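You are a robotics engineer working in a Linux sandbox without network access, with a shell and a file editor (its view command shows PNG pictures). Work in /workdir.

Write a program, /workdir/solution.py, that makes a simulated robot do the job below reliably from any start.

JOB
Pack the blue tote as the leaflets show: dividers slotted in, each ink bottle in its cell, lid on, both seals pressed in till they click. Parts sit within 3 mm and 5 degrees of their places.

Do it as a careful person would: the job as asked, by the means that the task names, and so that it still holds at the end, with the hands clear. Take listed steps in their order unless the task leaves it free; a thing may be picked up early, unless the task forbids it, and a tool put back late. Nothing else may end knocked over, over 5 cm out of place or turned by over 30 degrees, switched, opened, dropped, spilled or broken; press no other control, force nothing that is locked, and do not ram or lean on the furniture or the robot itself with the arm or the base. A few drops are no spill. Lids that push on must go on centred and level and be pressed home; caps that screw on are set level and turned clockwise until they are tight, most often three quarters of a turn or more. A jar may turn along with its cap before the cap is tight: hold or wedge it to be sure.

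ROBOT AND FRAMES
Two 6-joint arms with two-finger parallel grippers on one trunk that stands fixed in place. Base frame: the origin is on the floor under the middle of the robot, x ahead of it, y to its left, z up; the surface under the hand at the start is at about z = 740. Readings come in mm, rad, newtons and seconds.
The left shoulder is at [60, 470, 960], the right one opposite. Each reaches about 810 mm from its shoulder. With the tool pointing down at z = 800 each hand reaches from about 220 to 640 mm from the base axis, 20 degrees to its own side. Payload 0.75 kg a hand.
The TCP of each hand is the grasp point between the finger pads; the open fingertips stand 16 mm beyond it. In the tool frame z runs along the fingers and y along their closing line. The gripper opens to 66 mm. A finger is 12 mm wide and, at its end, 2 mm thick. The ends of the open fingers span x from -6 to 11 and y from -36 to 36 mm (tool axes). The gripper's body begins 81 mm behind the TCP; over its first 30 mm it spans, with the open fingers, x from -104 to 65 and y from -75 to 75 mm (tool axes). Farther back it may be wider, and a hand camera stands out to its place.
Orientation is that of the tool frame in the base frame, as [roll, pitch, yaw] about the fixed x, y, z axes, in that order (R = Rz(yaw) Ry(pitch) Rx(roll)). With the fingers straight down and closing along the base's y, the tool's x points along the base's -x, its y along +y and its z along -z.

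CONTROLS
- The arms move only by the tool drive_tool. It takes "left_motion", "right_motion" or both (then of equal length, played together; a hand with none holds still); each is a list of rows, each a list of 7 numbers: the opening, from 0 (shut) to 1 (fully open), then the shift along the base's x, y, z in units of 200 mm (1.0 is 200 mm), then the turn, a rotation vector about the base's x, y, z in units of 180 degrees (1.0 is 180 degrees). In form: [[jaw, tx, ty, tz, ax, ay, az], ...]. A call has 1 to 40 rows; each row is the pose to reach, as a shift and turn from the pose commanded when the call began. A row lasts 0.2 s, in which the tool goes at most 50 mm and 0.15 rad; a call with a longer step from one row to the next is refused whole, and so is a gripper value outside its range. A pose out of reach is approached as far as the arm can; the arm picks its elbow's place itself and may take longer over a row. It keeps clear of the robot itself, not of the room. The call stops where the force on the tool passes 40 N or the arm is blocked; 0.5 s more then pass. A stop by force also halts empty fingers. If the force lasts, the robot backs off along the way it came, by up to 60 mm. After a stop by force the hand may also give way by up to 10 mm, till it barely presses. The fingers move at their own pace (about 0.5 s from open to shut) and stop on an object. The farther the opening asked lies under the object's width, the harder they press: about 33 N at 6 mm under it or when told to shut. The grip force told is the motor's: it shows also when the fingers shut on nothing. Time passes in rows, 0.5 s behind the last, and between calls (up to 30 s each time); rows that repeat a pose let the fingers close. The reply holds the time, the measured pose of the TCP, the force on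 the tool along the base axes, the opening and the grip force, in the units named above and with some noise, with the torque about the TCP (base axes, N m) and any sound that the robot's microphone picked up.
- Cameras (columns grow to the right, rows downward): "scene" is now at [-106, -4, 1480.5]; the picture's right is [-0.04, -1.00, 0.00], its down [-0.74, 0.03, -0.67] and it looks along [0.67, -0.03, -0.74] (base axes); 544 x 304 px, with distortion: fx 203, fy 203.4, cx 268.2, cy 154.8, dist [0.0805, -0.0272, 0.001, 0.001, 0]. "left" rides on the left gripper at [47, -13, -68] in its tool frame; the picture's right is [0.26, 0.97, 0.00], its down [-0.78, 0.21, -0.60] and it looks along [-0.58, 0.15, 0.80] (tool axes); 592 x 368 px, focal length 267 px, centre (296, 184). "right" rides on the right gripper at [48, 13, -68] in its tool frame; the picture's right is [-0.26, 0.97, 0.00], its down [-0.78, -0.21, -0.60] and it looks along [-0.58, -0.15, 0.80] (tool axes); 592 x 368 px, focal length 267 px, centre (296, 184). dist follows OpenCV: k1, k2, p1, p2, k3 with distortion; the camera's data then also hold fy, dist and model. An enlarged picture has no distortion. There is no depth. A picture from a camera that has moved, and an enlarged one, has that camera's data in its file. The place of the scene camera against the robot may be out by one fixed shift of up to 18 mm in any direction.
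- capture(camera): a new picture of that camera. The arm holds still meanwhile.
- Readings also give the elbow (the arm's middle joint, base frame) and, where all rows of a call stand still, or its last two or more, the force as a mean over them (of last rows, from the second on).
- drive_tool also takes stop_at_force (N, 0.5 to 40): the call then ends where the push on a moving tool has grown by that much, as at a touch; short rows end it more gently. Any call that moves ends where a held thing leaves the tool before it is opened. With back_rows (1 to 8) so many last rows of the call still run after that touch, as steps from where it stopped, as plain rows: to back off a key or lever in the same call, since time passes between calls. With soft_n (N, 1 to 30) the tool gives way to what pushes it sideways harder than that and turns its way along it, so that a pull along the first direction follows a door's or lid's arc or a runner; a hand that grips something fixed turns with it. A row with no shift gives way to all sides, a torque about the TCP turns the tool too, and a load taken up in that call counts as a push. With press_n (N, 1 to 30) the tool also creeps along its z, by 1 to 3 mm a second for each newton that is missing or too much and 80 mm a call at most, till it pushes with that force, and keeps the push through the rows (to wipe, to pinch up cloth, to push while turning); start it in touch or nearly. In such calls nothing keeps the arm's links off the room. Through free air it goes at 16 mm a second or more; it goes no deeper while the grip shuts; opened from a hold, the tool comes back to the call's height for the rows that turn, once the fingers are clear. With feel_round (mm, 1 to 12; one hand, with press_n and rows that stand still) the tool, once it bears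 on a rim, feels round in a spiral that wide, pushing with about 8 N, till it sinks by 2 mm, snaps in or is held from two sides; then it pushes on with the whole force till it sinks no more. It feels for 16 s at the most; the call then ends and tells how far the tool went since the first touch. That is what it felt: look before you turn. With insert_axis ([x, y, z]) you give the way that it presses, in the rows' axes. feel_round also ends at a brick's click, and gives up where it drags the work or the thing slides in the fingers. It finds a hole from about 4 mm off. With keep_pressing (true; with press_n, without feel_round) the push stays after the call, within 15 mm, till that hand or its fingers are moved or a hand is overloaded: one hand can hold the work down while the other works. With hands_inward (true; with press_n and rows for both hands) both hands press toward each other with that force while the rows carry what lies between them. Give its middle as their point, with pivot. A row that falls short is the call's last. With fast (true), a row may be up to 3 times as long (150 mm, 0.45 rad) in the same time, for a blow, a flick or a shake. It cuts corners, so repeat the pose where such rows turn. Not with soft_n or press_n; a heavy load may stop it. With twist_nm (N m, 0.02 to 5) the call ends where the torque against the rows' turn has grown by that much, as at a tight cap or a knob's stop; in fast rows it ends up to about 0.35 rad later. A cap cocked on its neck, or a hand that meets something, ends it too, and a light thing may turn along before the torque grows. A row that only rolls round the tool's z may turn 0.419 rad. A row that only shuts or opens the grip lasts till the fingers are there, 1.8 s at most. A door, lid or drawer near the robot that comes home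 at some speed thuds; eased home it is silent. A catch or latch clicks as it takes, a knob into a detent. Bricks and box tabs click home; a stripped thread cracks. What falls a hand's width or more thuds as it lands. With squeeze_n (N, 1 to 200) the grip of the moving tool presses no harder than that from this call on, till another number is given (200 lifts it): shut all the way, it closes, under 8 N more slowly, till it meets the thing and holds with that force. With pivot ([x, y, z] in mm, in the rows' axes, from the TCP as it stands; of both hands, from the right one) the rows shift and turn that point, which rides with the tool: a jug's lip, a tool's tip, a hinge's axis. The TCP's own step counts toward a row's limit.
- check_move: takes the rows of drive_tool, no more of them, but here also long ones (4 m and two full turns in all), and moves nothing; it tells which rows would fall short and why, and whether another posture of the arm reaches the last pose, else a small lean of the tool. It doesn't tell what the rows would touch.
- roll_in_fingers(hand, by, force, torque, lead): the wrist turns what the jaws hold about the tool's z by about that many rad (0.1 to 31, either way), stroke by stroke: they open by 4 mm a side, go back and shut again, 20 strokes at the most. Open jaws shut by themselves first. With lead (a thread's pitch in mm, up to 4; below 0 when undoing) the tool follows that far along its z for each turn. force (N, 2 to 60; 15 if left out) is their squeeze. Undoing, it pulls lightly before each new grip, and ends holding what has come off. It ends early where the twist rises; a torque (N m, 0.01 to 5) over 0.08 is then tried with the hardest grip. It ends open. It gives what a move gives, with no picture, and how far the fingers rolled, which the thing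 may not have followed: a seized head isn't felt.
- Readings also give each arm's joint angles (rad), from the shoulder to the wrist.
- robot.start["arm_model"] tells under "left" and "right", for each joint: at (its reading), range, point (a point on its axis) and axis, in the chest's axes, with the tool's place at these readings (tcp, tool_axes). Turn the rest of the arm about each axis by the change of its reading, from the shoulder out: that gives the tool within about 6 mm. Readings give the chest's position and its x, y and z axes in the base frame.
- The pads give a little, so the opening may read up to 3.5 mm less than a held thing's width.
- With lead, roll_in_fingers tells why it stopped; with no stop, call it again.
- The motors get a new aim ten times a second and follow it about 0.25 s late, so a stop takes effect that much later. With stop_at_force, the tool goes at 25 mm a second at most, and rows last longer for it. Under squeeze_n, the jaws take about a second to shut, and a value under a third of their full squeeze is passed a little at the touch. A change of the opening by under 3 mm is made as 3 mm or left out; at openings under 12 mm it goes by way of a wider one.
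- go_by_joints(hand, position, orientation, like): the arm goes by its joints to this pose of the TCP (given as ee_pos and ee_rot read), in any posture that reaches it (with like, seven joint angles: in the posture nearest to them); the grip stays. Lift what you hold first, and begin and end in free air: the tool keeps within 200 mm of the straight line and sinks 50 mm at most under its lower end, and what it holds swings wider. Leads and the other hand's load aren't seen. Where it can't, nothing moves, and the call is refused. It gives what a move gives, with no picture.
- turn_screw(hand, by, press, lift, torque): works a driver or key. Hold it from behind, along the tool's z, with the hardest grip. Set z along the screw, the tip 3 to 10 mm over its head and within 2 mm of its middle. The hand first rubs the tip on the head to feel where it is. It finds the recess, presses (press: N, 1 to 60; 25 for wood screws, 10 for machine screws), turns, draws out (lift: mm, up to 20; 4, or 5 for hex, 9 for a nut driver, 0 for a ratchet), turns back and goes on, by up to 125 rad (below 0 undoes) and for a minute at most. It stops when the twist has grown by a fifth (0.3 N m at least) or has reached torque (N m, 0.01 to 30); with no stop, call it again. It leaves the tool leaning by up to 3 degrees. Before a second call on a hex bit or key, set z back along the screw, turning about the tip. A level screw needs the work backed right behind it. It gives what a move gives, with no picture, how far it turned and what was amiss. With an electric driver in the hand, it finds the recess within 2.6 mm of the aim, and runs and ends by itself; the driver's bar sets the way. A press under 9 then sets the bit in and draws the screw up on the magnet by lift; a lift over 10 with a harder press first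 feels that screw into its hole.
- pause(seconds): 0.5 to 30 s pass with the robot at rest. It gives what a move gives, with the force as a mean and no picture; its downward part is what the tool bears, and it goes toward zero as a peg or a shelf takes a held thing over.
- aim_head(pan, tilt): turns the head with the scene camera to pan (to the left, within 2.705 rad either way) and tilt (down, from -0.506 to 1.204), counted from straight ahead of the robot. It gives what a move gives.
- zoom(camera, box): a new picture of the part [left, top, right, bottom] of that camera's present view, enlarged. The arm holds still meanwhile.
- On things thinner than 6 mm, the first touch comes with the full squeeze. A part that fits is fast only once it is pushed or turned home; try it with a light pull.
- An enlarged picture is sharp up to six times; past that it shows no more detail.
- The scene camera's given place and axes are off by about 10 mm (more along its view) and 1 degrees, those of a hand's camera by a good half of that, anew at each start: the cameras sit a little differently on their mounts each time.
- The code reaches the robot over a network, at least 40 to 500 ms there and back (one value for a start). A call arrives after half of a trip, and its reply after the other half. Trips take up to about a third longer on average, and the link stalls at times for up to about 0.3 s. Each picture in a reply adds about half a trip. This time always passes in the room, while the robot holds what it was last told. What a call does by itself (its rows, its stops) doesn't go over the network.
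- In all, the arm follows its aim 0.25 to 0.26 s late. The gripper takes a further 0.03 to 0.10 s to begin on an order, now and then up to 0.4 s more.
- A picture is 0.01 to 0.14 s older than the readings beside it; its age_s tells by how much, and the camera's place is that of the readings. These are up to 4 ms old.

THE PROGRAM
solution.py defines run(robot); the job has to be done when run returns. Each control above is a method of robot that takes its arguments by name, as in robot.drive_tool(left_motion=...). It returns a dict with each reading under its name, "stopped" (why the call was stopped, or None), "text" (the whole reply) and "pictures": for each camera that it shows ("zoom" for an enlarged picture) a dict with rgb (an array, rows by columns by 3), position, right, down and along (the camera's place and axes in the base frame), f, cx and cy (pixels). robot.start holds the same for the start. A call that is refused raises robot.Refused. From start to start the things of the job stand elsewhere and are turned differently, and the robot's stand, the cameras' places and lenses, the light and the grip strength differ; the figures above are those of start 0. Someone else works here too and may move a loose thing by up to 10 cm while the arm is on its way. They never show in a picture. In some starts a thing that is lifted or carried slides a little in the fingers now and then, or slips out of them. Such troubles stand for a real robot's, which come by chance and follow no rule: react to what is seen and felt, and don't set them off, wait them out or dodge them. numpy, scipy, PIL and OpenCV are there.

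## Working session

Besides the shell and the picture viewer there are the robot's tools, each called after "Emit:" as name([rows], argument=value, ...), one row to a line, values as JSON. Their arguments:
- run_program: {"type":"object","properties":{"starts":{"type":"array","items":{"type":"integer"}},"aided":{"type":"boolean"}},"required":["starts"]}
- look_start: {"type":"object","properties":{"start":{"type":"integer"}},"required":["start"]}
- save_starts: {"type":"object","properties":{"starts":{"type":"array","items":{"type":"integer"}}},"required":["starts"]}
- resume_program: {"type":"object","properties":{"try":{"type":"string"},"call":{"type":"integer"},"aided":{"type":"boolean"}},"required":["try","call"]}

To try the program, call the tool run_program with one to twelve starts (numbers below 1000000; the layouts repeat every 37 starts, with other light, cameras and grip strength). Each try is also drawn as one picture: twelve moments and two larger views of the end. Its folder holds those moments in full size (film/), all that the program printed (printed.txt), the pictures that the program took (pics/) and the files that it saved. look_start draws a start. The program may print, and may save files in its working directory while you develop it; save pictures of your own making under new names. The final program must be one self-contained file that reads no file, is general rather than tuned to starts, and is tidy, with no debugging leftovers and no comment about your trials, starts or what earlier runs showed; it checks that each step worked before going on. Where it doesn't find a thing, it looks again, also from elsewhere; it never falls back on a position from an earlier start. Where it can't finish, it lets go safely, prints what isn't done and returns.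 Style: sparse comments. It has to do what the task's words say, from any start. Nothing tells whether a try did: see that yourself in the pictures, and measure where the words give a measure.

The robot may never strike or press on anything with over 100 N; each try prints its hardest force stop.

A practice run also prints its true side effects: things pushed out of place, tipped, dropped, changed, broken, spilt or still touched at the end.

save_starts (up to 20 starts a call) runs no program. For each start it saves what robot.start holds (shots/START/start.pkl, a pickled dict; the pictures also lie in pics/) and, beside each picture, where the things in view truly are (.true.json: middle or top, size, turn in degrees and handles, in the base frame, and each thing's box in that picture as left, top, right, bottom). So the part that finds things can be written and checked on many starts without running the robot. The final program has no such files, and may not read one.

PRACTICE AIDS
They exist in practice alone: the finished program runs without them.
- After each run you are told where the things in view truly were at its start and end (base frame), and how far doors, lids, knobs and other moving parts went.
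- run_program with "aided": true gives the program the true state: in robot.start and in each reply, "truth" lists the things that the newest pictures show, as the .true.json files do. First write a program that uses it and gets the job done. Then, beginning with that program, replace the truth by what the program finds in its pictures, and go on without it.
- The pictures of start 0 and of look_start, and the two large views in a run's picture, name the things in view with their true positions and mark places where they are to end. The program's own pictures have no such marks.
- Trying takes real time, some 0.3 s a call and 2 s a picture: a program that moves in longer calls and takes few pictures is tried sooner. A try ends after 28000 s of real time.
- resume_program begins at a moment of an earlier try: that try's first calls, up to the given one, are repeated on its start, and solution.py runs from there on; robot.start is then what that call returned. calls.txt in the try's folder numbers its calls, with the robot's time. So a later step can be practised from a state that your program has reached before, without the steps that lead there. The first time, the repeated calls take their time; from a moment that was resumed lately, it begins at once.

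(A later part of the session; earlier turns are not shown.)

```bash
cd /workdir; cat src/d_*.py
```

```text
# ---------------------------------------------------------------- pictures

# Each colour is a stretch in (log red/green, log blue/green), with its width.
HUES = {"table": ((0.24, -0.05), (0.40, -0.12), 0.10), "red": ((0.62, -0.05), (1.7, -0.2), 0.16),
        "orange": ((0.6, -0.42), (1.0, -1.6), 0.19), "card": ((0.11, -0.28), (0.33, -0.68), 0.15),
        "yellow": ((0.05, -0.5), (0.3, -2.0), 0.17), "green": ((-0.35, -0.22), (-1.3, -0.8), 0.19),
        "blue": ((-0.15, 0.09), (-0.5, 0.32), 0.13), "grey": ((0.02, 0.0), (-0.08, 0.02), 0.11)}
TABLE_HUE = np.array([0.30, -0.08])


def chroma(rgb):
    level = np.log(np.asarray(rgb, np.float32) + 6)
    return level[..., ::2] - level[..., 1:2]


def hue_charts():
    """For each colour, how well each hue fits it, on a grid of 0.01 from -3 on."""
    hue, like = np.stack(np.meshgrid(*[np.arange(-3, 3, 0.01)] * 2), -1), {}
    for colour, (a, b, width) in HUES.items():
        along = np.subtract(b, a)
        t = np.clip((hue - a) @ along / (along @ along), 0, 1)
        like[colour] = 1 / (1 + (((hue - a - t[..., None] * along) / width) ** 2).sum(-1) ** 2)
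    best = np.max(list(like.values()), 0)
    return {colour: (v * v / best).astype(np.float32) for colour, v in like.items()}


CHARTS = hue_charts()


def lookup(image, uv):
    at = (uv - 0.5).astype(np.float32)
    return cv2.remap(image, at[..., 0], at[..., 1], cv2.INTER_LINEAR, borderMode=cv2.BORDER_REPLICATE)


def camera_of(picture):
    u, _, v = np.linalg.svd(np.c_[picture["right"], picture["down"], picture["along"]])
    return pose(picture["position"], u @ v)


class View:
    """A picture, its camera's pose, and the bodies that stood in the room at the time."""

    def __init__(self, picture, camera, q=None):
        self.rgb = np.asarray(picture["rgb"], np.float32)
        self.f, self.centre = picture["f"], np.array([picture["cx"], picture["cy"]])
        self.size = np.array(self.rgb.shape[1::-1])
        self.camera, self.q, self.pose = camera, q, camera_of(picture)
        self.bodies, self.cast, self.level, self.maps = [], np.zeros(2, np.float32), 160.0, {}

    def project(self, P):
        C = (np.asarray(P, float) - self.pose[:3, 3]) @ self.pose[:3, :3]
        return self.centre + self.f * C[..., :2] / np.maximum(C[..., 2:], 5)

    def inside(self, uv, margin=2):
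        return ((uv > margin) & (uv < self.size - margin)).all(-1)

    def covered(self, P, but=None, grow=1.0):
        hit = np.zeros(len(P), bool)
        for owner, shape, T in self.bodies:
            if owner is not but:
                hit |= shape.hides(apply(inv(T), self.pose[:3, 3]), apply(inv(T), P), grow)
        return hit

    def blot(self, image, P):
        """Clears the image where the convex body with these corners shows."""
        C = apply(inv(self.pose), P)
        ahead, behind = C[C[:, 2] > 10], C[C[:, 2] <= 10]
        if len(ahead):
            C = np.vstack([ahead] + [a + (b - a) * (a[2] - 10) / (a[2] - b[2]) for a in ahead for b in behind])
            uv = self.centre + self.f * C[:, :2] / C[:, 2:]
            outline = cv2.convexHull(np.clip(uv, -30000, 30000).astype(np.int32))
            cv2.fillConvexPoly(image, outline, 0)
            cv2.polylines(image, [outline], True, 0, 3)

    def member(self, colour):
        if colour not in self.maps:
            rgb = cv2.GaussianBlur(self.rgb, (0, 0), 0.7)
            like = lookup(CHARTS["grey" if colour == "black" else colour], (chroma(rgb) - self.cast + 3) * 100)
            if colour == "black":
                like = np.maximum(like / (1 + (rgb[..., 0] / (1.5 * self.level)) ** 8), 1 / (1 + (rgb.max(2) / (0.3 * self.level)) ** 6))
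            self.maps[colour] = like
        return self.maps[colour]

    def steps(self, uv, normal, reach, colour, keep=4):
        """The strongest colour steps along each normal: their places and how much they look like the part's edge."""
        s = np.arange(-reach - 2, reach + 2.1, 0.5)
        rays, side = uv[:, None] + s[:, None] * normal[:, None], normal[:, None, ::-1] * [1, -1]
        rgb = sum(lookup(self.rgb, rays + k * side) for k in (-1.5, 0, 1.5)) / 3
        g = np.linalg.norm(rgb[:, 2:] - rgb[:, :-2], axis=2)
        a, b, c = g[:, 2:-4], g[:, 3:-3], g[:, 4:-2]
        weight = np.where((b >= a) & (b > c), b * b / (b * b + 60), 0)
        if colour:
            own, light = lookup(self.member(colour), rays), rgb.sum(2)
            darker = np.where(light[:, 7:-1] < light[:, 1:-7], 0.9, 0.4)
            weight = weight * (0.1 + 0.9 * np.sqrt(own[:, 1:-7])) * np.maximum(1 - own[:, 7:-1], darker)
        place = s[4:-4] + np.clip(0.25 * (a - c) / np.minimum(a - 2 * b + c, -1e-6), -0.25, 0.25)
        best = np.argsort(-(weight + 1e-4 * b * (weight > 0)), 1)[:, :keep]
        return np.take_along_axis(place, best, 1), np.take_along_axis(weight, best, 1)


class Fit:
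    """The pose of a shape that best explains the edges in some views, given a prior pose and its covariance."""

    def __init__(self, shape, prior, doubt, views, but=None):
        self.shape, self.views, self.but = shape, views, but
        w, V = np.linalg.eigh(doubt)
        self.root = V * np.sqrt(np.maximum(w, 1e-12))
        self.pose, self.count, self.expected, self.share, self.info = prior, 0, 0, 0.0, np.zeros((6, 6))
        self.matched = [0] * len(views)
        rng = np.random.default_rng(0)
        for reach, blur, draws in ((1, 0.3, 2500), (0.5, 0.15, 1500), (0.15, 0.06, 0), (0.05, 0, 0), (0, 0, 0)):
            rows = [r for r in (self.sample(k, reach) for k in range(len(views))) if r]
            if not rows:
                self.count, self.share = 0, 0.0
                return
            J, place, weight, spread, source = (np.concatenate(c) for c in zip(*rows))
            A, width = J @ self.root, np.maximum(0.6, blur * spread)
            trust = np.minimum(1, 25 / np.bincount(source))[source]
            back = np.linalg.solve(self.root, gap(self.pose, prior))
            starts = [np.zeros(6)]
            if draws:
                tries, some = rng.normal(size=(draws, 6)) * 1.15 * reach, slice(None, None, len(A) // 100 + 1)
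                miss = ((place[some] - (tries @ A[some].T)[..., None]) / width[some, None]).astype(np.float32)
                starts += list(tries[np.argsort(-(weight[some] / (1 + miss * miss) ** 2).max(2).sum(1))[:10]])
            _, z, pull = max((self.climb(z, A, place, weight, width, trust, back) for z in starts), key=lambda r: r[0])
            self.pose = self.pose @ nudge(self.root @ z)
        good = pull > 0.45
        self.count, self.expected, self.share = int(good.sum()), len(good), float(good.mean())
        self.matched = [int(good[source == k].sum()) for k in range(len(views))]
        self.info = (J.T * good * trust) @ J / 0.5 ** 2
        self.doubt = self.root @ np.linalg.inv(self.root.T @ self.info @ self.root + np.eye(6)) @ self.root.T

    def sure(self, least=14):
        return self.count >= least and self.share > (0.7 if self.shape.radius > 150 else 0.5)

    def visible(self, view):
        eye = apply(inv(self.pose), view.pose[:3, 3])
        E = self.shape.edges(eye)
        P = apply(self.pose, E[:, :3])
        seen = view.inside(view.project(P))
        if self.shape.colour:
            seen &= ~self.shape.hides(eye, E[:, :3], -0.4) & ~view.covered(P, self.but)
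        return E[seen]

    def sample(self, k, reach):
        view = self.views[k]
        E = self.visible(view)
        if len(E) < 4:
            return None
        at = lambda P, T=self.pose: view.project(apply(T, P))
        uv = at(E[:, :3])
        normal = unit(at(E[:, :3] + 0.1 * E[:, 3:6]) - uv)[:, ::-1] * [1, -1]
        normal *= np.where(((at(E[:, :3] + 0.1 * E[:, 6:]) - uv) * normal).sum(1) < 0, -1, 1)[:, None]
        J = np.array([((at(E[:, :3], self.pose @ nudge(1e-4 * e)) - uv) * normal).sum(1) / 1e-4 for e in np.eye(6)]).T
        spread = np.minimum(np.linalg.norm(J @ self.root, axis=1), 20)
        span = int(3 + 2.7 * reach * np.percentile(spread, 90))
        return (J, *view.steps(uv, normal, span, self.shape.colour), spread, np.full(len(E), k))

    @staticmethod
    def climb(z, A, place, weight, width, trust, back):
        for i in range(10):
            sigma = np.maximum(0.6, width * max(0.45, 0.85 ** i))
            like = weight * np.exp(-0.5 * ((place - (A @ z)[:, None]) / sigma[:, None]) ** 2)
            share = like / (like.sum(1, keepdims=True) + 0.15)
            scale = trust / sigma ** 2
            z = np.linalg.solve((A.T * share.sum(1) * scale) @ A + np.eye(6), A.T @ ((share * place).sum(1) * scale) + back)
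        return like.max(1) @ trust - 0.15 * norm(z - back) ** 2, z, share.max(1)


def spread(x, y, z, about_x, about_y, about_z):
    """A covariance from standard deviations in mm and degrees."""
    return np.diag([x, y, z, about_x * DEG, about_y * DEG, about_z * DEG]) ** 2


def resting(thing, mm, deg, lean=0.15):
    """The covariance, in its own frame, of a thing that may have slid and turned on a level surface, or in its slot."""
    if thing.shape in (LONG, SHORT):
        return spread(mm, 0.3, 0.5, 0.7, 0.15, 0.15)
    return moved(spread(mm, mm, 0.6, lean, lean, deg), inv(pose(apply(thing.pose, thing.shape.middle))) @ thing.pose)


def moved(doubt, T):
    """The covariance of a frame that rides at T on the frame with the given one."""
    J = np.array([gap(T, nudge(1e-5 * e) @ T) / 1e-5 for e in np.eye(6)]).T
    return J @ doubt @ J.T


# ---------------------------------------------------------------- calibration

class Rig:
    """Joint offsets, camera mounts and the scene camera's error, solved from views of the tote and the fingers."""

    SLOT = {"left": np.arange(12), "right": np.arange(12, 24), "scene": np.arange(24, 30), "tote": np.arange(30, 33)}
    PRIOR = np.array(([1.2 * DEG, 0.5 * DEG, 0.6 * DEG, 2 * DEG, 2 * DEG, 3 * DEG] + [4, 4, 9] + [0.7 * DEG] * 3) * 2
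                     + [13, 13, 20] + [0.9 * DEG] * 3 + [40, 40, 5 * DEG])

    def __init__(self, start):
        self.mount = {hand: inv(told(start, hand)) @ camera_of(start["pictures"][hand]) for hand in HANDS}
        self.x, self.doubt, self.seen = np.zeros(33), np.diag(self.PRIOR ** 2), []
        self.head = self.anchor = np.eye(4)
        self.mean, self.weight = self.x, np.linalg.inv(self.doubt)

    def moor(self, anchor):
        """Keeps what is learnt, and goes on with the tote standing near a new anchor."""
        self.doubt[30:], self.doubt[:, 30:] = 0, 0
        self.doubt[30:, 30:] = np.diag(self.PRIOR[30:] ** 2)
        self.x = np.r_[self.x[:30], 0, 0, 0]
        self.anchor, self.mean, self.weight, self.seen = anchor, self.x, np.linalg.inv(self.doubt), []

    def offset(self, hand):
        return self.x[self.SLOT[hand][:6]]

    def lens(self, hand, x=None):
        return self.mount[hand] @ nudge((self.x if x is None else x)[self.SLOT[hand][6:]])

    def camera(self, name, q, x=None):
        x = self.x if x is None else x
        if name == "scene":
            return self.head @ nudge(x[24:30])
        return forward(name, q + x[self.SLOT[name][:6]]) @ self.lens(name, x)

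    def tote(self, x=None):
        return self.anchor @ flat(*(self.x if x is None else x)[30:], 0)

    def predict(self, name, q, fingers, x):
        return inv(self.lens(name, x)) if fingers else inv(self.camera(name, q, x)) @ self.tote(x)

    def slopes(self, name, q, fingers):
        T, J = self.predict(name, q, fingers, self.x), np.zeros((6, 33))
        for i in np.r_[self.SLOT[name], self.SLOT["tote"]]:
            J[:, i] = gap(T, self.predict(name, q, fingers, self.x + 1e-5 * (np.arange(33) == i))) / 1e-5
        return T, J

    def learn(self, view, thing):
        """Fits the tote or the view's own fingers and takes the result in."""
        shape = thing.shape
        key = view.camera, view.q, shape is not TOTE
        T, J = self.slopes(*key)
        fit = Fit(shape, view.pose @ T, 1.5 * J @ self.doubt @ J.T + spread(1, 1, 1, 0.3, 0.3, 0.3), [view], thing)
        if fit.share < 0.6 or fit.count < 40:
            return False
        T = inv(view.pose) @ fit.pose
        jitter = spread(0.03, 0.03, 0.03, 0.02, 0.02, 0.02)
        if view.camera in HANDS and shape is TOTE:
            jitter += J[:, self.SLOT[view.camera][:6]] @ J[:, self.SLOT[view.camera][:6]].T * 6e-4 ** 2
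        self.seen.append((key, T, np.linalg.solve(np.eye(6) + fit.info @ jitter, fit.info)))
        self.solve()
        return True

    def solve(self):
        for i in range(2):
            H, g = self.weight, self.weight @ (self.mean - self.x)
            for k, (key, T, info) in enumerate(self.seen):
                now, J = self.slopes(*key)
                miss = gap(now, T)
                w = 1.0 if i == 0 and k == len(self.seen) - 1 else 1 / (1 + miss @ info @ miss / 40)
                H, g = H + w * J.T @ info @ J, g + w * J.T @ info @ miss
            self.doubt = np.linalg.inv(H)
            self.x = self.x + self.doubt @ g
```

```bash
cd /workdir; cat src/e_*.py
```

```text
# ---------------------------------------------------------------- planning

MAP_X, MAP_Y = np.arange(200, 800, 2.0), np.arange(-760, 760, 2.0)
MAP = np.stack(np.meshgrid(MAP_X, MAP_Y, [TABLE], indexing="ij"), -1)[:, :, 0]
CELLS = {(x, y): colour for y, row in ((-32.5, ("green", "yellow", "black", "red")), (32.5, ("red", "black", "yellow", "green")))
         for x, colour in zip((96.5, 32, -32, -96.5), row)}
STEPS = [[(LONG, flat(0, 0, 0, FLOOR))],
         [(SHORT, flat(x, 0, np.pi / 2, FLOOR)) for x in (0, PITCH, -PITCH)],
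         [(BOTTLE[colour], flat(x, y, 0, FLOOR)) for colour in BOTTLE for (x, y) in CELLS if CELLS[x, y] == colour],
         [(LID, flat(0, 0, 0, RIM - 6))],
         [(SEAL, flat(x, 0, 0, RIM - 12)) for x in (HOLE, -HOLE)]]
PLACES = [(step, shape, at) for step, places in enumerate(STEPS) for shape, at in places]
STAGE = (0, 0, 1, 2, 2)
BERTHS = np.array([flat(x, y, yaw * DEG) for yaw in (90, 82, 98) for x in range(450, 610, 10) for y in range(-240, 190, 20)])
LYING = {SEAL: pose((16, 0, 9), ry(-np.pi / 2)), **{b: pose((30, 0, 26), ry(-np.pi / 2)) for b in BOTTLE.values()}}
REGRASP, DRAG, MISSING = 4.0, 5.0, 14.0
# What it costs to set a thing down and take it anew, with the same hand and with the other.
DETOURS = {LONG: (np.inf, np.inf), SHORT: (np.inf, np.inf), LID: (REGRASP + 3, np.inf), SEAL: (REGRASP + 1, REGRASP + 2)}


class Thing:
    """Things of one group move together; place numbers the place in the tote that a packed one has."""

    def __init__(self, shape, where, group=None):
        self.shape, self.pose, self.name, self.place, self.failures = shape, where, shape.name, None, 0
        self.group = shape if shape in (TOTE, RACK) else group


class Relief:
    """The height of everything round some places on a 1 mm grid, grown by several margins."""

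    def __init__(self, things, poses):
        places = np.reshape(poses, (-1, 4, 4))[:, :2, 3]
        self.origin = np.maximum(places.min(0) - 220, (130, -850)).round()
        self.size = np.maximum(np.minimum(places.max(0) + 220, (850, 850)) - self.origin, 1).astype(int)
        height = np.full(self.size, 10 * TABLE, np.int16)
        for P in sorted((apply(t.pose, s.corners) for t in things for s in t.shape.solids), key=lambda P: P[:, 2].max()):
            corners = np.round((P[:, :2] - self.origin)[:, ::-1] * 8).astype(np.int32)
            cv2.fillConvexPoly(height, cv2.convexHull(corners), int(10 * P[:, 2].max()), shift=3)
        self.grown = {}
        for margin in range(1, 17):
            height = cv2.dilate(height, cv2.getStructuringElement(cv2.MORPH_CROSS if margin % 2 else cv2.MORPH_RECT, (3, 3)))
            if margin in (1, 2, 4, 8, 16):
                self.grown[margin] = height.ravel()

    def rise(self, T, points, *margins):
        """How far points that ride on each pose must be raised to keep each margin."""
        T = (pose(np.r_[0.5 - self.origin, 0]) @ T)[:, :3].astype(np.float32)
        P = (T.reshape(-1, 4) @ np.c_[points, np.ones(len(points))].T.astype(np.float32)).reshape(len(T), 3, len(points))
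        i, j = (np.clip(P[:, k].astype(np.int32), 0, self.size[k] - 1) for k in (0, 1))
        cells, level = i * int(self.size[1]) + j, (10 * P[:, 2]).astype(np.int16)
        return np.array([(self.grown[m].take(cells) - level).max(1) / 10 + m for m in margins])

    def crowding(self, T, opening):
        """How tight each tool pose is: 0 is roomy, infinite touches."""
        cost = np.zeros(len(T))
        for points, margins, weights in zip(hand_skin(round(opening)), ((1, 2, 4), (4, 8, 16)), ((0.8, 0.3), (1.2, 0.3))):
            for rows in np.array_split(np.flatnonzero(cost < np.inf), len(T) // 100 + 1):
                tight = self.rise(T[rows], points, *margins) > 0
                cost[rows] += np.where(tight[0], np.inf, weights @ tight[1:])
        return cost


@functools.lru_cache(None)
def hand_skin(opening):
    """Points on the fingers' ends and on the rest of the gripper."""
    solids = gripper(opening).solids
    ends = np.vstack([s.skin(4) for s in solids[-4::2]])
    rest = np.vstack([s.skin(11) for s in solids])
    return ends[ends[:, 2] > -32], rest[(rest[:, 2] < -40) & ((rest[:, 2] > -140) | (rest[:, 2] < -190))]


class Grip:
    """Where the tool stands in a thing's frame when the pads, at depth, close on the point."""

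    def __init__(self, point, depth, width, tilt, roll=0.0, askew=0.0, cost=0.0, final=True):
        R = rx(askew * DEG) @ leaning(0, tilt * DEG, roll)
        self.pose, self.width, self.cost, self.final = pose(point - R @ [3, 0, depth], R), width, cost, final


@functools.lru_cache(None)
def grips(shape):
    rolls, tilts = (0, np.pi), range(-45, 46, 9)
    if shape is SEAL:
        found = [Grip((0, 0, 25), 10.5, 18, t, r, cost=(t - 45) ** 2 / 900) for t in (35, 40, 45, 52, 60, 75, 90) for r in rolls]
        found += [Grip((0, 0, 25), 10.5, 18, t, r, cost=1, final=False) for t in (105, 120, 135, 145) for r in rolls]
        found += [Grip((0, 0, 16), 10, 32, 90, r, cost=2, final=False) for r in (np.pi / 2, -np.pi / 2)]
        found += [Grip((0, 0, 24), 10.5, 21, t, np.pi, a, cost=5, final=False) for t in (35, 50, 130, 145) for a in (-28, 28)]
    elif shape is LID:
        found = [Grip((x, 0, 25), 8, 14.6, t, cost=(t / 40) ** 2 + abs(x) / 12) for x in (0, -15, 15) for t in tilts]
    elif shape is TOTE:
        found = [Grip((x, y, 80), 5, 8, t, cost=(t / 50) ** 2 + abs(x) / 50) for x in (0, -32, 32, -64, 64, -96, 96)
                 for y in (67, -67) for t in tilts]
    elif shape in (LONG, SHORT):
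        found = [Grip((s * x, 0, 45), 3, 4, t, cost=(t / 40) ** 2 + (x / 70) ** 2) for s in (1, -1) for t in tilts
                 for x in ((16, 42, 88) if shape is LONG else (18, 26, 38))]
    else:
        found = [Grip((0, 0, 65.5), 8, 30, t, r, cost=(t / 45) ** 2) for t in (0, 9, 17, 24, 31, 40, 48, 55, 62, 70) for r in rolls]
    return [g for g in found
            if min(s.distance(apply(g.pose, hand_skin(round(g.width + 8))[1])).min() for s in shape.solids) > 3]


class Access:
    """What it costs each hand to hold a shape by each grip, at poses that differ only in place and yaw."""

    def __init__(self, shape, poses, lift=0.0, final=False):
        self.grips, self.poses = grips(shape), np.array(poses)
        ways = [(g, S @ grip.pose) for g, grip in enumerate(self.grips) if grip.final or not final for S in shape.turns]
        ways = [(g, G) for g, G in ways if abs(self.poses[0, 2] @ G[:, 1]) < 0.13 and self.poses[0, 2] @ G[:, 2] < 0.01]
        self.grip, self.ways = np.array([g for g, G in ways], int), np.reshape([G for g, G in ways], (-1, 4, 4))
        T = (self.poses[:, None] @ self.ways).reshape(-1, 4, 4)
        cost = [np.maximum(strain(hand, T), 0.7 * strain(hand, shifted(T, lift * Z))) for hand in HANDS]
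        self.cost = np.reshape(cost, (2, len(poses), len(ways))) + [self.grips[g].cost / 2 for g in self.grip]

    def crowd(self, relief, rows=(0,), most=6.0):
        widths = np.array([self.grips[g].width for g in self.grip])
        for width in set(widths):
            p, w = np.nonzero((self.cost[:, rows].min(0) < most) & (widths == width))
            p = np.array(rows)[p]
            self.cost[:, p, w] += relief.crowding(self.poses[p] @ self.ways[w], width + 8)
        self.cost[self.cost >= most] = np.inf
        return self

    def table(self):
        """The least cost by pose, hand and grip."""
        return np.stack([self.cost[:, :, self.grip == g].min(2, initial=np.inf).T for g in range(len(self.grips))], -1)

    def way(self, p, h, g):
        return self.ways[np.argmin(np.where(self.grip == g, self.cost[h, p], np.inf))]

    def only(self, h, g):
        """The access that is left once a hand has taken hold."""
        held, w = copy.copy(self), np.argmin(np.where(self.grip == g, self.cost[h, 0], np.inf))
        held.cost = np.full_like(self.cost, np.inf)
        held.cost[h, 0, w] = 0
        return held


class Move:
    """One hand takes a thing by the tool pose take and leaves it at goal by the tool pose leave, both in its frame."""

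    def __init__(self, thing, source, target, p=0, place=None):
        total = source.table()[0] + target.table()[p]
        h, g = np.unravel_index(total.argmin(), total.shape)
        self.thing, self.place, self.cost, self.hand, self.width = thing, place, total[h, g], HANDS[h], source.grips[g].width
        if self.cost < np.inf:
            self.take, self.leave, self.goal = source.way(0, h, g), target.way(p, h, g), target.poses[p]
            self.origin, self.hold = source.poses[0], source.only(h, g)


class Table:
    """How far each map cell lies from the edges of the free top, and what stands fixed round it."""

    def __init__(self, inland, far):
        self.inland = inland
        leaflets = Solid([(x, y, z) for x, z in ((far, 700), (far + 40, 1000), (far + 200, 700)) for y in (-800, 800)])
        self.fixtures = [Thing(TRUNK, np.eye(4)), Thing(Shape("leaflets", None, [leaflets]), pose((25, 0, 0)))]

    def margin(self, P):
        i, j = (np.clip((P[..., k] - axis[0]) // 2, 0, len(axis) - 1).astype(int) for k, axis in enumerate((MAP_X, MAP_Y)))
        return self.inland[i, j]


def lift_of(shape):
    return 35.0 if shape in (LID, SEAL, TOTE) else 95.0


@functools.lru_cache(None)
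def snugness(k):
    """For place k: tool poses in the tote's frame, their grips, and how tight they are in the packed tote."""
    step, shape, at = PLACES[k]
    T = flat(450, 0, np.pi / 2)
    inside = [Thing(s, T @ a) for i, (n, s, a) in enumerate(PLACES) if n <= step and i != k]
    access = Access(shape, [T @ at], final=True)
    return Relief([Thing(TOTE, T)] + inside, T @ at).crowding(T @ at @ access.ways, access.grips[0].width + 8)


def placing(k, totes):
    """The cost of filling place k, by the tote's pose, hand and grip."""
    step, shape, at = PLACES[k]
    target = Access(shape, totes @ at, lift_of(shape), True)
    target.cost += snugness(k)
    return target.table()


@functools.lru_cache(None)
def placing_at_berths(k):
    return placing(k, BERTHS)


def clearance(thing, totes):
    P = np.vstack([apply(inv(T) @ thing.pose, thing.shape.skin[::2]) for T in totes])
    return np.maximum(np.abs(P[:, 0]) - 134, np.abs(P[:, 1]) - 70).min()


class Planner:
    """Chooses the next move for the things as they stand; begun is a move whose thing is still in the hand."""

    def __init__(self, things, table, begun=None):
        self.things, self.table, self.begun = [t for t in things if not begun or t is not begun.thing], table, begun
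        self.tote = next(t for t in things if t.shape is TOTE)
        self.loose = [t for t in things if t.place is None and t.shape not in (TOTE, RACK, HOLDER)]
        self.todo = [k for k in range(len(PLACES)) if all(t.place != k for t in things)]
        self.now = [k for k in self.todo if PLACES[k][0] == PLACES[self.todo[0]][0]]
        self.top = next((t for t in things if t.shape is LID and t.place is not None), self.tote)
        self.sources = {begun.thing: begun.hold} if begun else {}
        self.rng = np.random.default_rng(sum(t.failures for t in things))

    def relief(self, poses, without, totes=()):
        return Relief([t for t in self.things + self.table.fixtures if t not in without] + [Thing(LID, T @ flat(0, 0, 0, RIM - 6)) for T in totes], poses)

    def reach(self, thing, where=None):
        """Access for the free hands; after failures, other grips get their turn."""
        access = Access(thing.shape, [thing.pose if where is None else where], 35)
        access.cost += min(1.5, max(0, thing.failures - 1)) * self.rng.random(access.cost.shape)
        if self.begun:
            access.cost[HANDS.index(self.begun.hand)] = np.inf
        return access

    def source(self, thing):
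        if thing not in self.sources:
            self.sources[thing] = self.reach(thing).crowd(self.relief(thing.pose, [thing]), most=10)
        return self.sources[thing]

    def rests(self, thing, keep_off=()):
        """Free poses on the table, and on the lid once that is on."""
        shape = thing.shape
        step, yaws = (20, 1) if shape in BOTTLE.values() else (35, 8)
        base = LYING[shape] if shape is SEAL else np.eye(4)
        poses = np.array([flat(x, y, yaw) @ base for x in np.arange(250, 660, step) for y in np.arange(-600, 600, step)
                          for yaw in np.arange(yaws) * 2 * np.pi / yaws / (2 if shape is LID else 1)])
        poses = poses[self.table.margin(poses[:, :3, 3]) > min(shape.radius, 60) + 35]
        if self.top is not self.tote:
            poses = np.array(list(poses) + [self.tote.pose @ flat(s * x, 0, yaw, RIM + 4) @ base for s in (1, -1) for x in (82, 95, 108)
                                            for yaw in np.arange(16) * np.pi / 8])
        relief = self.relief(poses, [thing], keep_off)
        points = shape.skin[::3]
        points = apply(inv(base), apply(base, points) * [1, 1, 0] + 17 * Z)
        return poses[relief.rise(poses, points, 16)[0] < 0]

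    def stopover(self, thing, onward, keep_off=(), bound=np.inf):
        """The move to the free pose from which the onward cost, by hand and grip, is least."""
        poses, source = self.rests(thing, keep_off), self.source(thing)
        if not len(poses) or source.table().min() == np.inf:
            return None
        rest = Access(thing.shape, poses, 35)
        later = self.relief(poses, [thing], keep_off[-1:])
        trip = np.linalg.norm(poses[:, :2, 3] - thing.pose[:2, 3], axis=1) / 600
        total = lambda t: (t + source.table()).min((1, 2)) + (t + onward).min((1, 2)) + trip + REGRASP
        hope, best = total(rest.table()), None
        for rows in np.array_split(np.argsort(hope), len(poses) // 16 + 1)[:25]:
            if hope[rows[0]] >= bound - 0.5:
                break
            cost = total(rest.crowd(later, rows).table())[rows]
            if cost.min() < bound:
                bound, best = cost.min(), Move(thing, source, rest, rows[cost.argmin()])
                best.cost = bound
        return best

    def pack(self):
        """The cheapest move of the present step: straight into the tote, or to a stopover."""
        relief = self.relief(self.tote.pose @ np.array([PLACES[k][2] for k in self.now]), [])
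        targets = {k: Access(PLACES[k][1], [self.tote.pose @ PLACES[k][2]], lift_of(PLACES[k][1]), True).crowd(relief) for k in self.now}
        pairs = [(t, k, targets[k]) for k in self.now for t in ([self.begun.thing] if self.begun else self.loose)
                 if t.shape is PLACES[k][1]]
        best = min((Move(t, self.source(t), target, place=k) for t, k, target in pairs), key=lambda m: m.cost, default=None)
        best = best if best and best.cost < np.inf else None
        for t, k, target in sorted(pairs, key=lambda p: self.source(p[0]).table().min() + p[2].table().min()):
            bound = best.cost - 1 if best else np.inf
            if self.source(t).table().min() + target.table().min() + REGRASP < bound and t.shape not in (LONG, SHORT):
                best = self.stopover(t, target.table(), bound=bound) or best
        return best

    def berths(self, forced):
        """Poses for the tote, the present one first, with what the rest of the job would cost at each."""
        poses = np.concatenate([[self.tote.pose], BERTHS])
        stages, doable = np.zeros((3, len(poses))), np.zeros(len(poses), bool)
        for (step, shape), places in itertools.groupby(self.todo, lambda k: PLACES[k][:2]):
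            places = list(places)
            reach = [(self.begun.hold if self.begun and t is self.begun.thing else Access(shape, [t.pose], 35)).table()[0]
                     for t in self.loose if t.shape is shape]
            known = len(reach)
            reach += [np.full((2, 1), REGRASP)] * (len(places) - known)
            regrasp, handover = DETOURS.get(shape, (REGRASP + 1, 2 * REGRASP))
            costs = []
            for k in places:
                table = np.concatenate([placing(k, poses[:1]), placing_at_berths(k)])
                costs.append([np.min([(table + r).min((1, 2)), (table.min(2) + r.min(1)).min(1) + regrasp,
                                      table.min((1, 2)) + handover + forced * MISSING], 0) for r in reach])
            costs = np.minimum(costs, MISSING * (3 if step > 2 else 1))
            doable |= (costs[:, :known] < MISSING).any((0, 1)) & (places[0] in self.now)
            stages[STAGE[step]] += np.min([costs[range(len(places)), order].sum(0)
                                           for order in itertools.permutations(range(len(reach)), len(places))], 0)
        doable &= poses[:, 0, 3] < max(self.tote.pose[0, 3], 560) + 10
        cost = np.zeros(len(poses))
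        for stage in range(2, STAGE[PLACES[self.now[0]][0]], -1):
            cost = np.minimum(cost + stages[stage], (cost + stages[stage]).min() + DRAG + 3 * stage)
        return poses, np.where(doable, cost + stages[STAGE[PLACES[self.now[0]][0]]], np.inf)

    def shift(self, forced=False):
        """The move that brings the tote to a better pose or clears the room round it, if there is one."""
        poses, cost = self.berths(forced)
        start, bound, best = self.tote.pose, np.inf, None
        others = [t for t in self.things if t is not self.tote and t.place is None]
        picks = {t: Access(t.shape, [t.pose], 35) for t in others if t in self.loose and t.shape not in (LONG, SHORT)}
        picks = {t: (t.pose @ a.ways)[np.argsort(a.cost.min(0)[0])[:min(40, (a.cost.min(0) < 10).sum())]] for t, a in picks.items()}
        bare, closed = (Relief([self.tote] + [Thing(LID, start @ flat(0, 0, 0, RIM - 6))] * n, start) for n in (0, 1))
        shut = lambda T: [t for t in picks if (closed if t.shape is SEAL else bare).crowding(
            start @ inv(T) @ picks[t], grips(t.shape)[0].width + 8).min(initial=9) > 1.5]
        way = np.linalg.norm(poses[:, :2, 3] - start[:2, 3], axis=1)
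        cost[1:] += DRAG + 0.4 * sum(t.place is not None for t in self.things) + way[1:] / 200
        cost[way < 30 * forced] = np.inf
        for i in np.argsort(cost):
            if cost[i] >= bound:
                break
            path = line(start, poses[i], 15)
            blockers = [t for t in others if norm(t.pose[:2, 3] - poses[i, :2, 3]) < 200 + t.shape.radius + way[i]
                        and clearance(t, path) < min(12 if t.group else 8, clearance(t, [start]) - 1)]
            total = cost[i] + REGRASP * len(blockers)
            if total >= bound or any(t not in picks or self.source(t).table().min() == np.inf for t in blockers):
                continue
            for t in shut(poses[i]):
                if t not in blockers:
                    free = self.source(t).table().min() < np.inf
                    blockers += [t] * bool(free)
                    total += REGRASP if free else MISSING
            move = self.haul(path, blockers) if i else None
            total += move.cost / 2 if i else 0
            if total < bound:
                bound, best = total, (move, blockers, path)
        move, blockers, path = best or (None, [], None)
        for t in blockers:
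            onward = np.min([placing(k, path[-1][None])[0] for k in range(len(PLACES)) if PLACES[k][1] is t.shape], 0)
            aside = self.stopover(t, np.minimum(onward, REGRASP + 1), path)
            if aside:
                return aside
        return None if blockers else move

    def haul(self, path, cleared):
        """The move that drags the tote along the path, by its wall or by the lid's handle."""
        relief = self.relief(path + [self.tote.pose], [t for t in self.things if t.group is TOTE or t in cleared])
        ends = [self.reach(self.top, T @ inv(self.tote.pose) @ self.top.pose).crowd(relief) for T in (self.tote.pose, path[-1])]
        ends[0].cost = ends[1].cost = (ends[0].cost + ends[1].cost) / 2
        return Move(self.top, *ends)

    def next(self, just_dragged):
        if self.begun and self.begun.thing.shape not in (LONG, SHORT):
            return self.pack() or self.stopover(self.begun.thing, 0)
        eager = not (just_dragged or self.begun) and self.top is self.tote
        return eager and self.shift() or self.pack() or self.shift(True)
```

```bash
cd /workdir; cat src/f_*.py
```

```text
# ---------------------------------------------------------------- the table and what is on it

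SLOTS = [(LONG, flat(0, 36, 0, 8))] + [(SHORT, flat(x, y, 0, 8)) for x, y in ((-78, 0), (78, 0), (-78, -36), (78, -36))]
# For each kind of thing: how many there are, and the heights, half size and roundness of the patch that it shows.
KINDS = {TOTE: (1, [50], (135, 100), False), RACK: (1, [25], (150, 60), False), LID: (1, [12], (162, 70), False),
         HOLDER: (1, [18], (48, 19), False), **{BOTTLE[c]: (2, [42, 52, 64], (22, 22), True) for c in ("green", "yellow", "red")},
         BOTTLE["black"]: (2, [12, 30, 46, 62], (22, 22), True), SEAL: (2, [10], (11, 11), True)}
FOREARM = Shape("link", None, [block((0, 300), (-35, 35), (-35, 35))])


class Room:
    """Knows the arms, the cameras and the things, and looks at them."""

    def __init__(self, robot):
        self.robot, self.rig = robot, Rig(robot.start)
        self.arms = {hand: Arm(robot, hand) for hand in HANDS}
        self.things, self.casts, self.held, self.last, self.table = [], {}, {}, None, None
        self.tote, self.rng = Thing(TOTE, np.eye(4)), np.random.default_rng(1)
        self.frames = {hand: robot.start["pictures"][hand] for hand in HANDS}

    def rest_joints(self, hand):
        return inverse(hand, pose((300, -500 * SIDE[hand], 1050), leaning(0, 0)))

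    def bodies(self, camera):
        for hand, (thing, grip) in self.held.items():
            thing.pose = self.arms[hand].tool() @ inv(grip)
        found = [(t, t.shape, t.pose) for t in self.things] + [("trunk", TRUNK, np.eye(4))]
        for hand, arm in self.arms.items():
            elbow, wrist, T = links(hand, arm.q + arm.offset)
            found.append((hand, gripper(round(arm.width), hand == camera), T))
            if hand != camera:
                along = unit(wrist - elbow)
                across = unit(np.cross(Z, along))
                found.append((hand, FOREARM, pose(elbow, np.c_[along, across, np.cross(along, across)])))
        return found

    def snap(self, camera, points=None):
        """A picture; with points, an enlarged one that holds them."""
        whole = self.frames[camera]
        size = np.array(whole["rgb"].shape[1::-1])
        if points is None:
            picture = self.robot.capture(camera=camera)["pictures"][camera]
        else:
            C = apply(inv(self.rig.camera(camera, self.arms[camera].q if camera in HANDS else None)), points)
            uv = C[:, :2] / np.maximum(C[:, 2:], 20)
            if whole.get("dist") is not None:
                r2 = (uv ** 2).sum(1, keepdims=True)
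                uv = uv * (1 + whole["dist"][0] * r2 + whole["dist"][1] * r2 ** 2)
            uv = uv * whole["f"] + [whole["cx"], whole["cy"]]
            half = size * np.clip(0.55 * (np.ptp(uv, axis=0) / size).max(), 1 / 12, 0.499)
            middle = np.clip((uv.min(0) + uv.max(0)) / 2, half, size - half)
            box = [float(v) for v in np.r_[middle - half, middle + half]]
            picture = self.robot.zoom(camera=camera, box=box)["pictures"]["zoom"]
        view = View(picture, camera, self.arms[camera].q if camera in HANDS else None)
        view.pose, view.bodies = self.rig.camera(camera, view.q), self.bodies(camera)
        self.balance(view)
        return view

    def balance(self, view):
        """The camera's colour cast and the picture's brightness, told by the bare table."""
        casts = self.casts.setdefault(view.camera, [])
        P = MAP[40:240:5, 130:630:5].reshape(-1, 3)
        P = P[view.inside(view.project(P))]
        P = P[~view.covered(P, grow=8)]
        if len(P) > 40:
            rgb = lookup(cv2.blur(view.rgb, (3, 3)), view.project(P)[None])[0]
            hue, middle = chroma(rgb), TABLE_HUE + (np.median(casts, 0) if casts else 0)
            for width in (0.25, 0.15, 0.1, 0.08):
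                bare = np.linalg.norm(hue - middle, axis=1) < width
                middle = np.median(hue[bare], 0) if bare.any() else middle
            if bare.mean() > 0.3:
                view.level = np.median(rgb[bare, 0])
                if bare.sum() > 150:
                    casts.append(middle - TABLE_HUE)
        if casts:
            view.cast = np.median(casts, 0).astype(np.float32)

    def overview(self):
        return [self.snap("scene", [(x, y + 330 * s, TABLE + 30) for x in (260, 700) for y in (-330, 300)]) for s in (1, -1)]

    def plan_view(self, views, colour, heights):
        """How much each map cell, taken at these heights, shows the colour where no known body accounts for it."""
        total, count = np.zeros((2,) + MAP.shape[:2], np.float32)
        for view in views:
            shown = np.maximum(view.member(colour), view.member("grey") if colour == "black" else 0)
            for owner, shape, T in [b for b in view.bodies if isinstance(b[0], str)] + [(t, t.shape, t.pose) for t in self.things]:
                if shape.colour == colour or colour in ("grey", "black"):
                    for solid in shape.solids:
                        view.blot(shown, apply(T, solid.corners))
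            for height in heights:
                uv = view.project(MAP + height * Z)
                total += lookup(shown, uv) * view.inside(uv)
                count += view.inside(uv)
        return total / np.maximum(count, 1)

    def measure_table(self, views):
        """The part of the table that lies before the leaflets."""
        bare = cv2.morphologyEx((self.plan_view(views, "table", [0]) > 0.3).astype(np.uint8), cv2.MORPH_OPEN, np.ones((7, 7)))
        parts = cv2.connectedComponents(bare)[1]
        central = np.bincount(parts[MAP_X < 680][:, np.abs(MAP_Y) < 430].ravel())
        bare = np.isin(parts, 1 + np.flatnonzero(central[1:] > 1500))
        area = cv2.fillConvexPoly(np.zeros(bare.shape, np.uint8), cv2.convexHull(np.argwhere(bare)[:, ::-1].astype(np.int32)), 1)
        far = max(660, np.percentile((bare * MAP_X[:, None]).max(0)[np.abs(MAP_Y) < 300], 70))
        area[MAP_X > far] = 0
        self.table = Table(2 * cv2.distanceTransform(np.pad(area, 1), cv2.DIST_L2, 3)[1:-1, 1:-1], far)

    def spots(self, views, colour, heights, half, round_=False, most=5):
        """Likely places (x, y, yaw) of a patch of this colour and half size."""
        shown = self.plan_view(views, colour, heights)
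        n = int(norm(half) / 2) + 22
        grid = 2.0 * np.stack(np.mgrid[-n:n + 1, -n:n + 1], -1)
        yaws, scores = [0.0] if round_ else np.arange(30) * np.pi / 30, []
        for yaw in yaws:
            local = np.abs(grid @ rz(yaw)[:2, :2])
            out = np.linalg.norm(local, axis=2) - half[0] if round_ else (local - half).max(2)
            core, halo = out < 0, (out > 14) & (out < 32)
            scores.append(cv2.filter2D(shown, -1, (core / core.sum() - 0.6 * halo / halo.sum()).astype(np.float32)))
        scores = np.array(scores)
        best, found = scores.max(0), []
        best[self.table.inland < 0.6 * min(half) if self.table else MAP_X > 700] = 0
        while len(found) < most and best.max() > 0.15:
            i, j = np.unravel_index(best.argmax(), best.shape)
            found.append((MAP_X[i], MAP_Y[j], yaws[scores[:, i, j].argmax()]))
            best[np.linalg.norm(MAP - MAP[i, j], axis=2) < max(22, 1.6 * min(half))] = 0
        return found

    def begin(self):
        for hand, arm in self.arms.items():
            arm.home(self.rest_joints(hand))
        self.robot.aim_head(pan=0.0, tilt=0.85)
        self.frames["scene"] = self.robot.capture(camera="scene")["pictures"]["scene"]
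        self.rig.head = camera_of(self.frames["scene"])
        self.moor()
        for hand in HANDS:
            for attempt in range(4):
                before = copy.deepcopy(self.rig)
                if self.calibrate(hand):
                    break
                self.rig = before
                self.moor()
            else:
                raise Trouble(f"the {hand} arm could not be calibrated")
        for hand, arm in self.arms.items():
            arm.offset = self.rig.offset(hand)

    def moor(self):
        """Finds the tote, by which the arms are calibrated."""
        self.things = []
        for attempt in range(3):
            for x, y, yaw in self.spots(self.overview(), "blue", *KINDS[TOTE][1:], most=2):
                self.rig.moor(flat(x, y, wrap(yaw - np.pi / 2, np.pi) + np.pi / 2))
                if self.rig.learn(self.snap("scene", apply(self.rig.anchor, TOTE.corners * 1.3)), self.tote):
                    self.tote.pose, self.things = self.rig.tote(), [self.tote]
                    return
        raise Trouble("the tote is not to be seen")

    def lookout(self, hand, target, R, distance):
        """The tool pose that has the target in the open part of the hand camera's picture."""
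        return pose(target - R @ apply(self.rig.lens(hand), distance * unit([0, -0.33, 1])), R)

    def calibrate(self, hand):
        """Views the tote from several poses; tells whether that worked and the tote has stayed where it was."""
        arm, rig = self.arms[hand], self.rig
        target, home = apply(rig.tote(), RIM * Z), bearing_of(hand, rig.tote()[:3, 3])
        T = np.array([self.lookout(hand, target, leaning(home + b, t, r), d)
                      for b, t, r, d in self.rng.uniform((-1, 0, -1.7, 270), (1, 1.1, 1.7, 430), (500, 4))])
        T = T[(strain(hand, T) < 2.2) & (T[:, 2, 3] > TABLE + 200) & (T[:, 1, 3] * SIDE[hand] < 120)][:60]
        choices = [(q, rig.slopes(hand, q, False)[1]) for q in inverses(hand, T)[0]]
        noise, views, spare = spread(0.5, 0.5, 0.6, 0.15, 0.12, 0.08), [], max(0, len(choices) - 11)
        while len(choices) > spare and len(views) < 7:
            worth = [np.linalg.slogdet(J @ rig.doubt @ J.T + noise)[1] - 0.5 * np.abs(q - arm.q).max() for q, J in choices]
            arm.jaw = OPEN if len(views) < 4 else 44
            arm.swing(choices.pop(int(np.argmax(worth)))[0], pace=40)
            view = self.snap(hand)
            if rig.learn(view, self.tote):
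                views.append((view, round(arm.width)))
        fingers = 0
        for view, width in views:
            view.pose = rig.camera(hand, view.q)
            fingers += rig.learn(view, Thing(gripper(width), None))
        arm.jaw = OPEN
        arm.swing(self.rest_joints(hand), pace=40)
        self.tote.pose = rig.tote()
        fit = Fit(TOTE, self.tote.pose, resting(self.tote, 4, 2), [self.close_up(self.tote)], self.tote)
        return len(views) >= 5 and fingers >= 2 and fit.sure() and norm(gap(self.tote.pose, fit.pose)[:3]) < 2.5

    def bulk(self, arm):
        """Points on the gripper and its load, and the things that they have to clear."""
        points, load = np.vstack(hand_skin(round(max(arm.jaw, arm.width))))[::3], None
        if arm.hand in self.held:
            load, grip = self.held[arm.hand]
            points = np.vstack([points, apply(inv(grip), load.shape.skin)])
        return points, [t for t in self.things if t is not load] + self.table.fixtures

    def above(self, arm, T, margin=8):
        """The lowest tool pose over T that is clear of everything."""
        points, things = self.bulk(arm)
        return shifted(T, max(0, Relief(things, T).rise(T[None], points, margin).max()) * Z)

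    def travel(self, arm, goal, pace=35.0):
        """Takes the tool to the goal, high enough to clear everything on the way."""
        if arm.adrift:
            arm.home(arm.q)
        hand, start = arm.hand, arm.tool()
        points, things = self.bulk(arm)
        relief = Relief(things, [flat(x, y, 0) for x in (0, 900) for y in (-900, 900)])
        lows = [apply(T, points)[:, 2].min() for T in (start, goal)]
        far = norm((start - goal)[:2, 3]) > 150
        for level in np.arange(TABLE + RIM + 8 if far else min(lows), 1100, 12):
            a, b = (arm.joints(within_reach(hand, shifted(T, (level - low) * Z)) if level > low else T) for T, low in zip((start, goal), lows))
            T = np.array([forward(hand, q + arm.offset) for q in np.linspace(a, b, int(np.abs(b - a).max() / 0.04) + 2)])
            if relief.rise(T, points, 16).max() <= 0:
                break
        stops = [q for q, low in zip((a, b), lows) if level > low + 1]
        must(arm.swing(*stops, arm.joints(goal), pace=pace), "the arm was stopped")

    def rest(self, hand):
        arm = self.arms[hand]
        if np.abs(arm.q - self.rest_joints(hand)).max() > 0.05:
            self.travel(arm, forward(hand, self.rest_joints(hand) + arm.offset), 45)

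    def vantage(self, hand, points, choices, but=None):
        """Of (tool pose, cost) choices, the best one from which the hand's camera sees the points."""
        T, cost = np.reshape([c[0] for c in choices], (-1, 4, 4)), np.array([c[1] for c in choices])
        cost = cost + strain(hand, T)
        T, cost = T[cost < np.inf], cost[cost < np.inf]
        if not len(T):
            return None
        cost += np.where(Relief(self.things + self.table.fixtures, T).rise(T, np.vstack(hand_skin(OPEN))[::3], 16)[0] < 0, 0, np.inf)
        for other, arm in self.arms.items():
            if other != hand:
                body = np.linspace(arm.tool()[:3, 3], links(other, arm.q)[1], 4)
                apart = [np.linalg.norm(T[:, None, :3, 3] - back * T[:, None, :3, 2] - body, axis=2).min(1) for back in (0, 100, 200)]
                cost[np.min(apart, 0) < 210] = np.inf
        view, best, bound = View(self.frames[hand], hand), None, np.inf
        still = [b for b in self.bodies(hand) if b[0] != hand]
        for i in np.argsort(cost)[:40]:
            if cost[i] >= bound:
                break
            view.pose, view.bodies = T[i] @ self.rig.lens(hand), still + [(hand, gripper(round(self.arms[hand].jaw), True), T[i])]
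            seen = (view.inside(view.project(points), 8) & ~view.covered(points, but)).mean()
            if cost[i] + 8 * (1 - seen) < bound and seen > 0.3:
                best, bound = T[i], cost[i] + 8 * (1 - seen)
        return best

    def find(self, shape):
        return [t for t in self.things if t.shape is shape]

    def top(self):
        """The tote, or its lid once that is on."""
        return next((t for t in self.find(LID) if t.place is not None), self.tote)

    def shove(self, thing, T):
        step = T @ inv(thing.pose)
        for t in {thing} | {t for t in self.things if thing.group and t.group is thing.group}:
            t.pose = step @ t.pose

    def refit(self, thing, views, doubt):
        """Fits the thing near its pose, and moves it there if it is really seen."""
        fit = Fit(thing.shape, thing.pose, doubt, views, thing)
        if not fit.sure() or not self.coverage(thing, fit.pose, views) > 0.22:
            return None
        if thing in self.things:
            self.shove(thing, fit.pose)
        thing.pose = fit.pose
        return fit

    @staticmethod
    def coverage(thing, T, views, least=1):
        """How much of the thing's visible surface, at the pose T, has its colour."""
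        P, shown = apply(T, thing.shape.core), []
        for view in views:
            seen = view.inside(view.project(P)) & ~view.covered(P, thing)
            if seen.any():
                shown += list(lookup(view.member(thing.shape.colour), view.project(P[seen])[None])[0])
        return np.mean(shown) if len(shown) >= least else np.nan

    def close_up(self, thing, camera="scene", margin=12):
        corners = thing.shape.corners
        return self.snap(camera, apply(thing.pose, corners + margin * np.sign(corners - thing.shape.middle)))

    def stirred(self, thing, views):
        """Whether the picture has changed where the thing stands."""
        P, changes = apply(thing.pose, thing.shape.skin), []
        for old, new in zip(self.last, views):
            seen = new.inside(new.project(P)) & ~new.covered(P, thing) & ~old.covered(P, thing)
            if seen.any():
                a, b = (lookup(cv2.blur(v.rgb, (3, 3)), new.project(P[seen])[None])[0] / v.level for v in (old, new))
                changes += list(np.abs(a - b).max(1) > 0.1 + 0.15 * np.minimum(a, b).max(1))
        return len(changes) > 0.25 * len(P) and np.mean(changes) > 0.15

    def lacking(self):
        counts = {**{shape: kind[0] for shape, kind in KINDS.items()}, LONG: 1, SHORT: 3}
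        return [shape for shape, n in counts.items() if sum(t.shape is shape for t in self.things) < n]

    def examine(self, shape, guesses, mm, deg, camera):
        """Looks closely at a likely place; gives the guesses that fit, with their scores."""
        view, found = self.close_up(Thing(shape, guesses[0]), camera, 25), []
        for T in guesses:
            thing = Thing(shape, T)
            fit = self.refit(thing, [view], resting(thing, mm, deg)) and self.refit(thing, [view], resting(thing, 2, 3))
            if fit:
                found.append((fit.share + self.coverage(thing, thing.pose, [view]), thing))
        return found

    def adopt(self, found):
        for score, thing in sorted(found, key=lambda f: -f[0]):
            core = apply(thing.pose, thing.shape.core)
            taken = max((np.mean(s.distance(apply(inv(t.pose), core)) < 0) for t in self.things for s in t.shape.solids), default=0)
            if score > 0.85 and taken < 0.1 and thing.shape in self.lacking():
                if thing.shape is TOTE:
                    self.things.append(self.tote)
                    turned = wrap(yaw_of(thing.pose) - yaw_of(self.tote.pose))
                    self.shove(self.tote, thing.pose @ TOTE.turns[int(abs(turned) > np.pi / 2)])
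                else:
                    self.things.append(thing)

    def seek(self, views):
        """Looks in these views for whatever is not known."""
        camera = views[0].camera
        for shape in self.lacking():
            for view in views:
                view.bodies = self.bodies(camera)
            found = []
            if shape in KINDS:
                for x, y, yaw in self.spots(views, shape.colour, *KINDS[shape][1:]):
                    if shape is SEAL:
                        found += self.examine(shape, [flat(x, y, a) @ LYING[SEAL] for a in np.arange(8) * np.pi / 4], 5, 16, camera)
                    else:
                        found += self.examine(shape, [flat(x, y, wrap(yaw + np.pi / 2, np.pi) - np.pi / 2)], 11, 4, camera)
                    self.adopt([f for f in found if f[0] > 1.5])
                    if shape not in self.lacking():
                        break
            for rack in self.find(RACK):
                for kind, at in SLOTS:
                    if kind is shape and all(norm((t.pose - rack.pose @ at)[:3, 3]) > 15 for t in self.find(shape)):
                        for score, thing in self.examine(shape, [rack.pose @ at], 2, 1, camera):
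                            thing.group = RACK
                            found.append((score, thing))
            self.adopt(found)

    def survey(self):
        """Brings the places of all things up to date."""
        for hand in HANDS:
            self.rest(hand)
        views = self.overview()
        if self.last is None:
            self.measure_table(views)
        held = [thing for thing, grip in self.held.values()]
        for thing in [t for t in self.things if self.last and t not in held and (not t.group or t is self.top() or t.shape is RACK)]:
            if thing is self.top() or thing.failures or self.stirred(thing, views):
                if not self.refit(thing, [self.close_up(thing)], resting(thing, 5, 3)):
                    self.things = [t for t in self.things if t is not thing and not (thing.shape is RACK and t.group is RACK)]
        self.last = views
        self.seek(views)

    def search(self):
        """Looks with the hands' cameras for whatever is not known, most of all where the scene camera cannot see."""
        P = MAP[::10, ::10][self.table.inland[::10, ::10] > 0] + 10 * Z
        for t in self.things:
            P = P[np.min([s.distance(apply(inv(t.pose), P)) for s in t.shape.solids], 0) > 8]
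        hidden = self.last[0].covered(P)
        for P in (P[hidden], P, P[hidden], P):
            for hand, arm in self.arms.items():
                mine = P[P[:, 1] * SIDE[hand] < 0]
                if self.lacking() and len(mine) and hand not in self.held:
                    home = bearing_of(hand, mine.mean(0))
                    choices = [(self.lookout(hand, mine.mean(0), leaning(home + b, t, r), d), 0) for b, t, r, d in self.rng.uniform(
                        (-1, 0, -1.7, 300), (1, 0.8, 1.7, 450), (150, 4))]
                    T = self.vantage(hand, mine, [c for c in choices if c[0][2, 3] > TABLE + 170])
                    if T is not None:
                        self.travel(arm, T)
                        self.seek([self.snap(hand)])
                        self.rest(hand)
```

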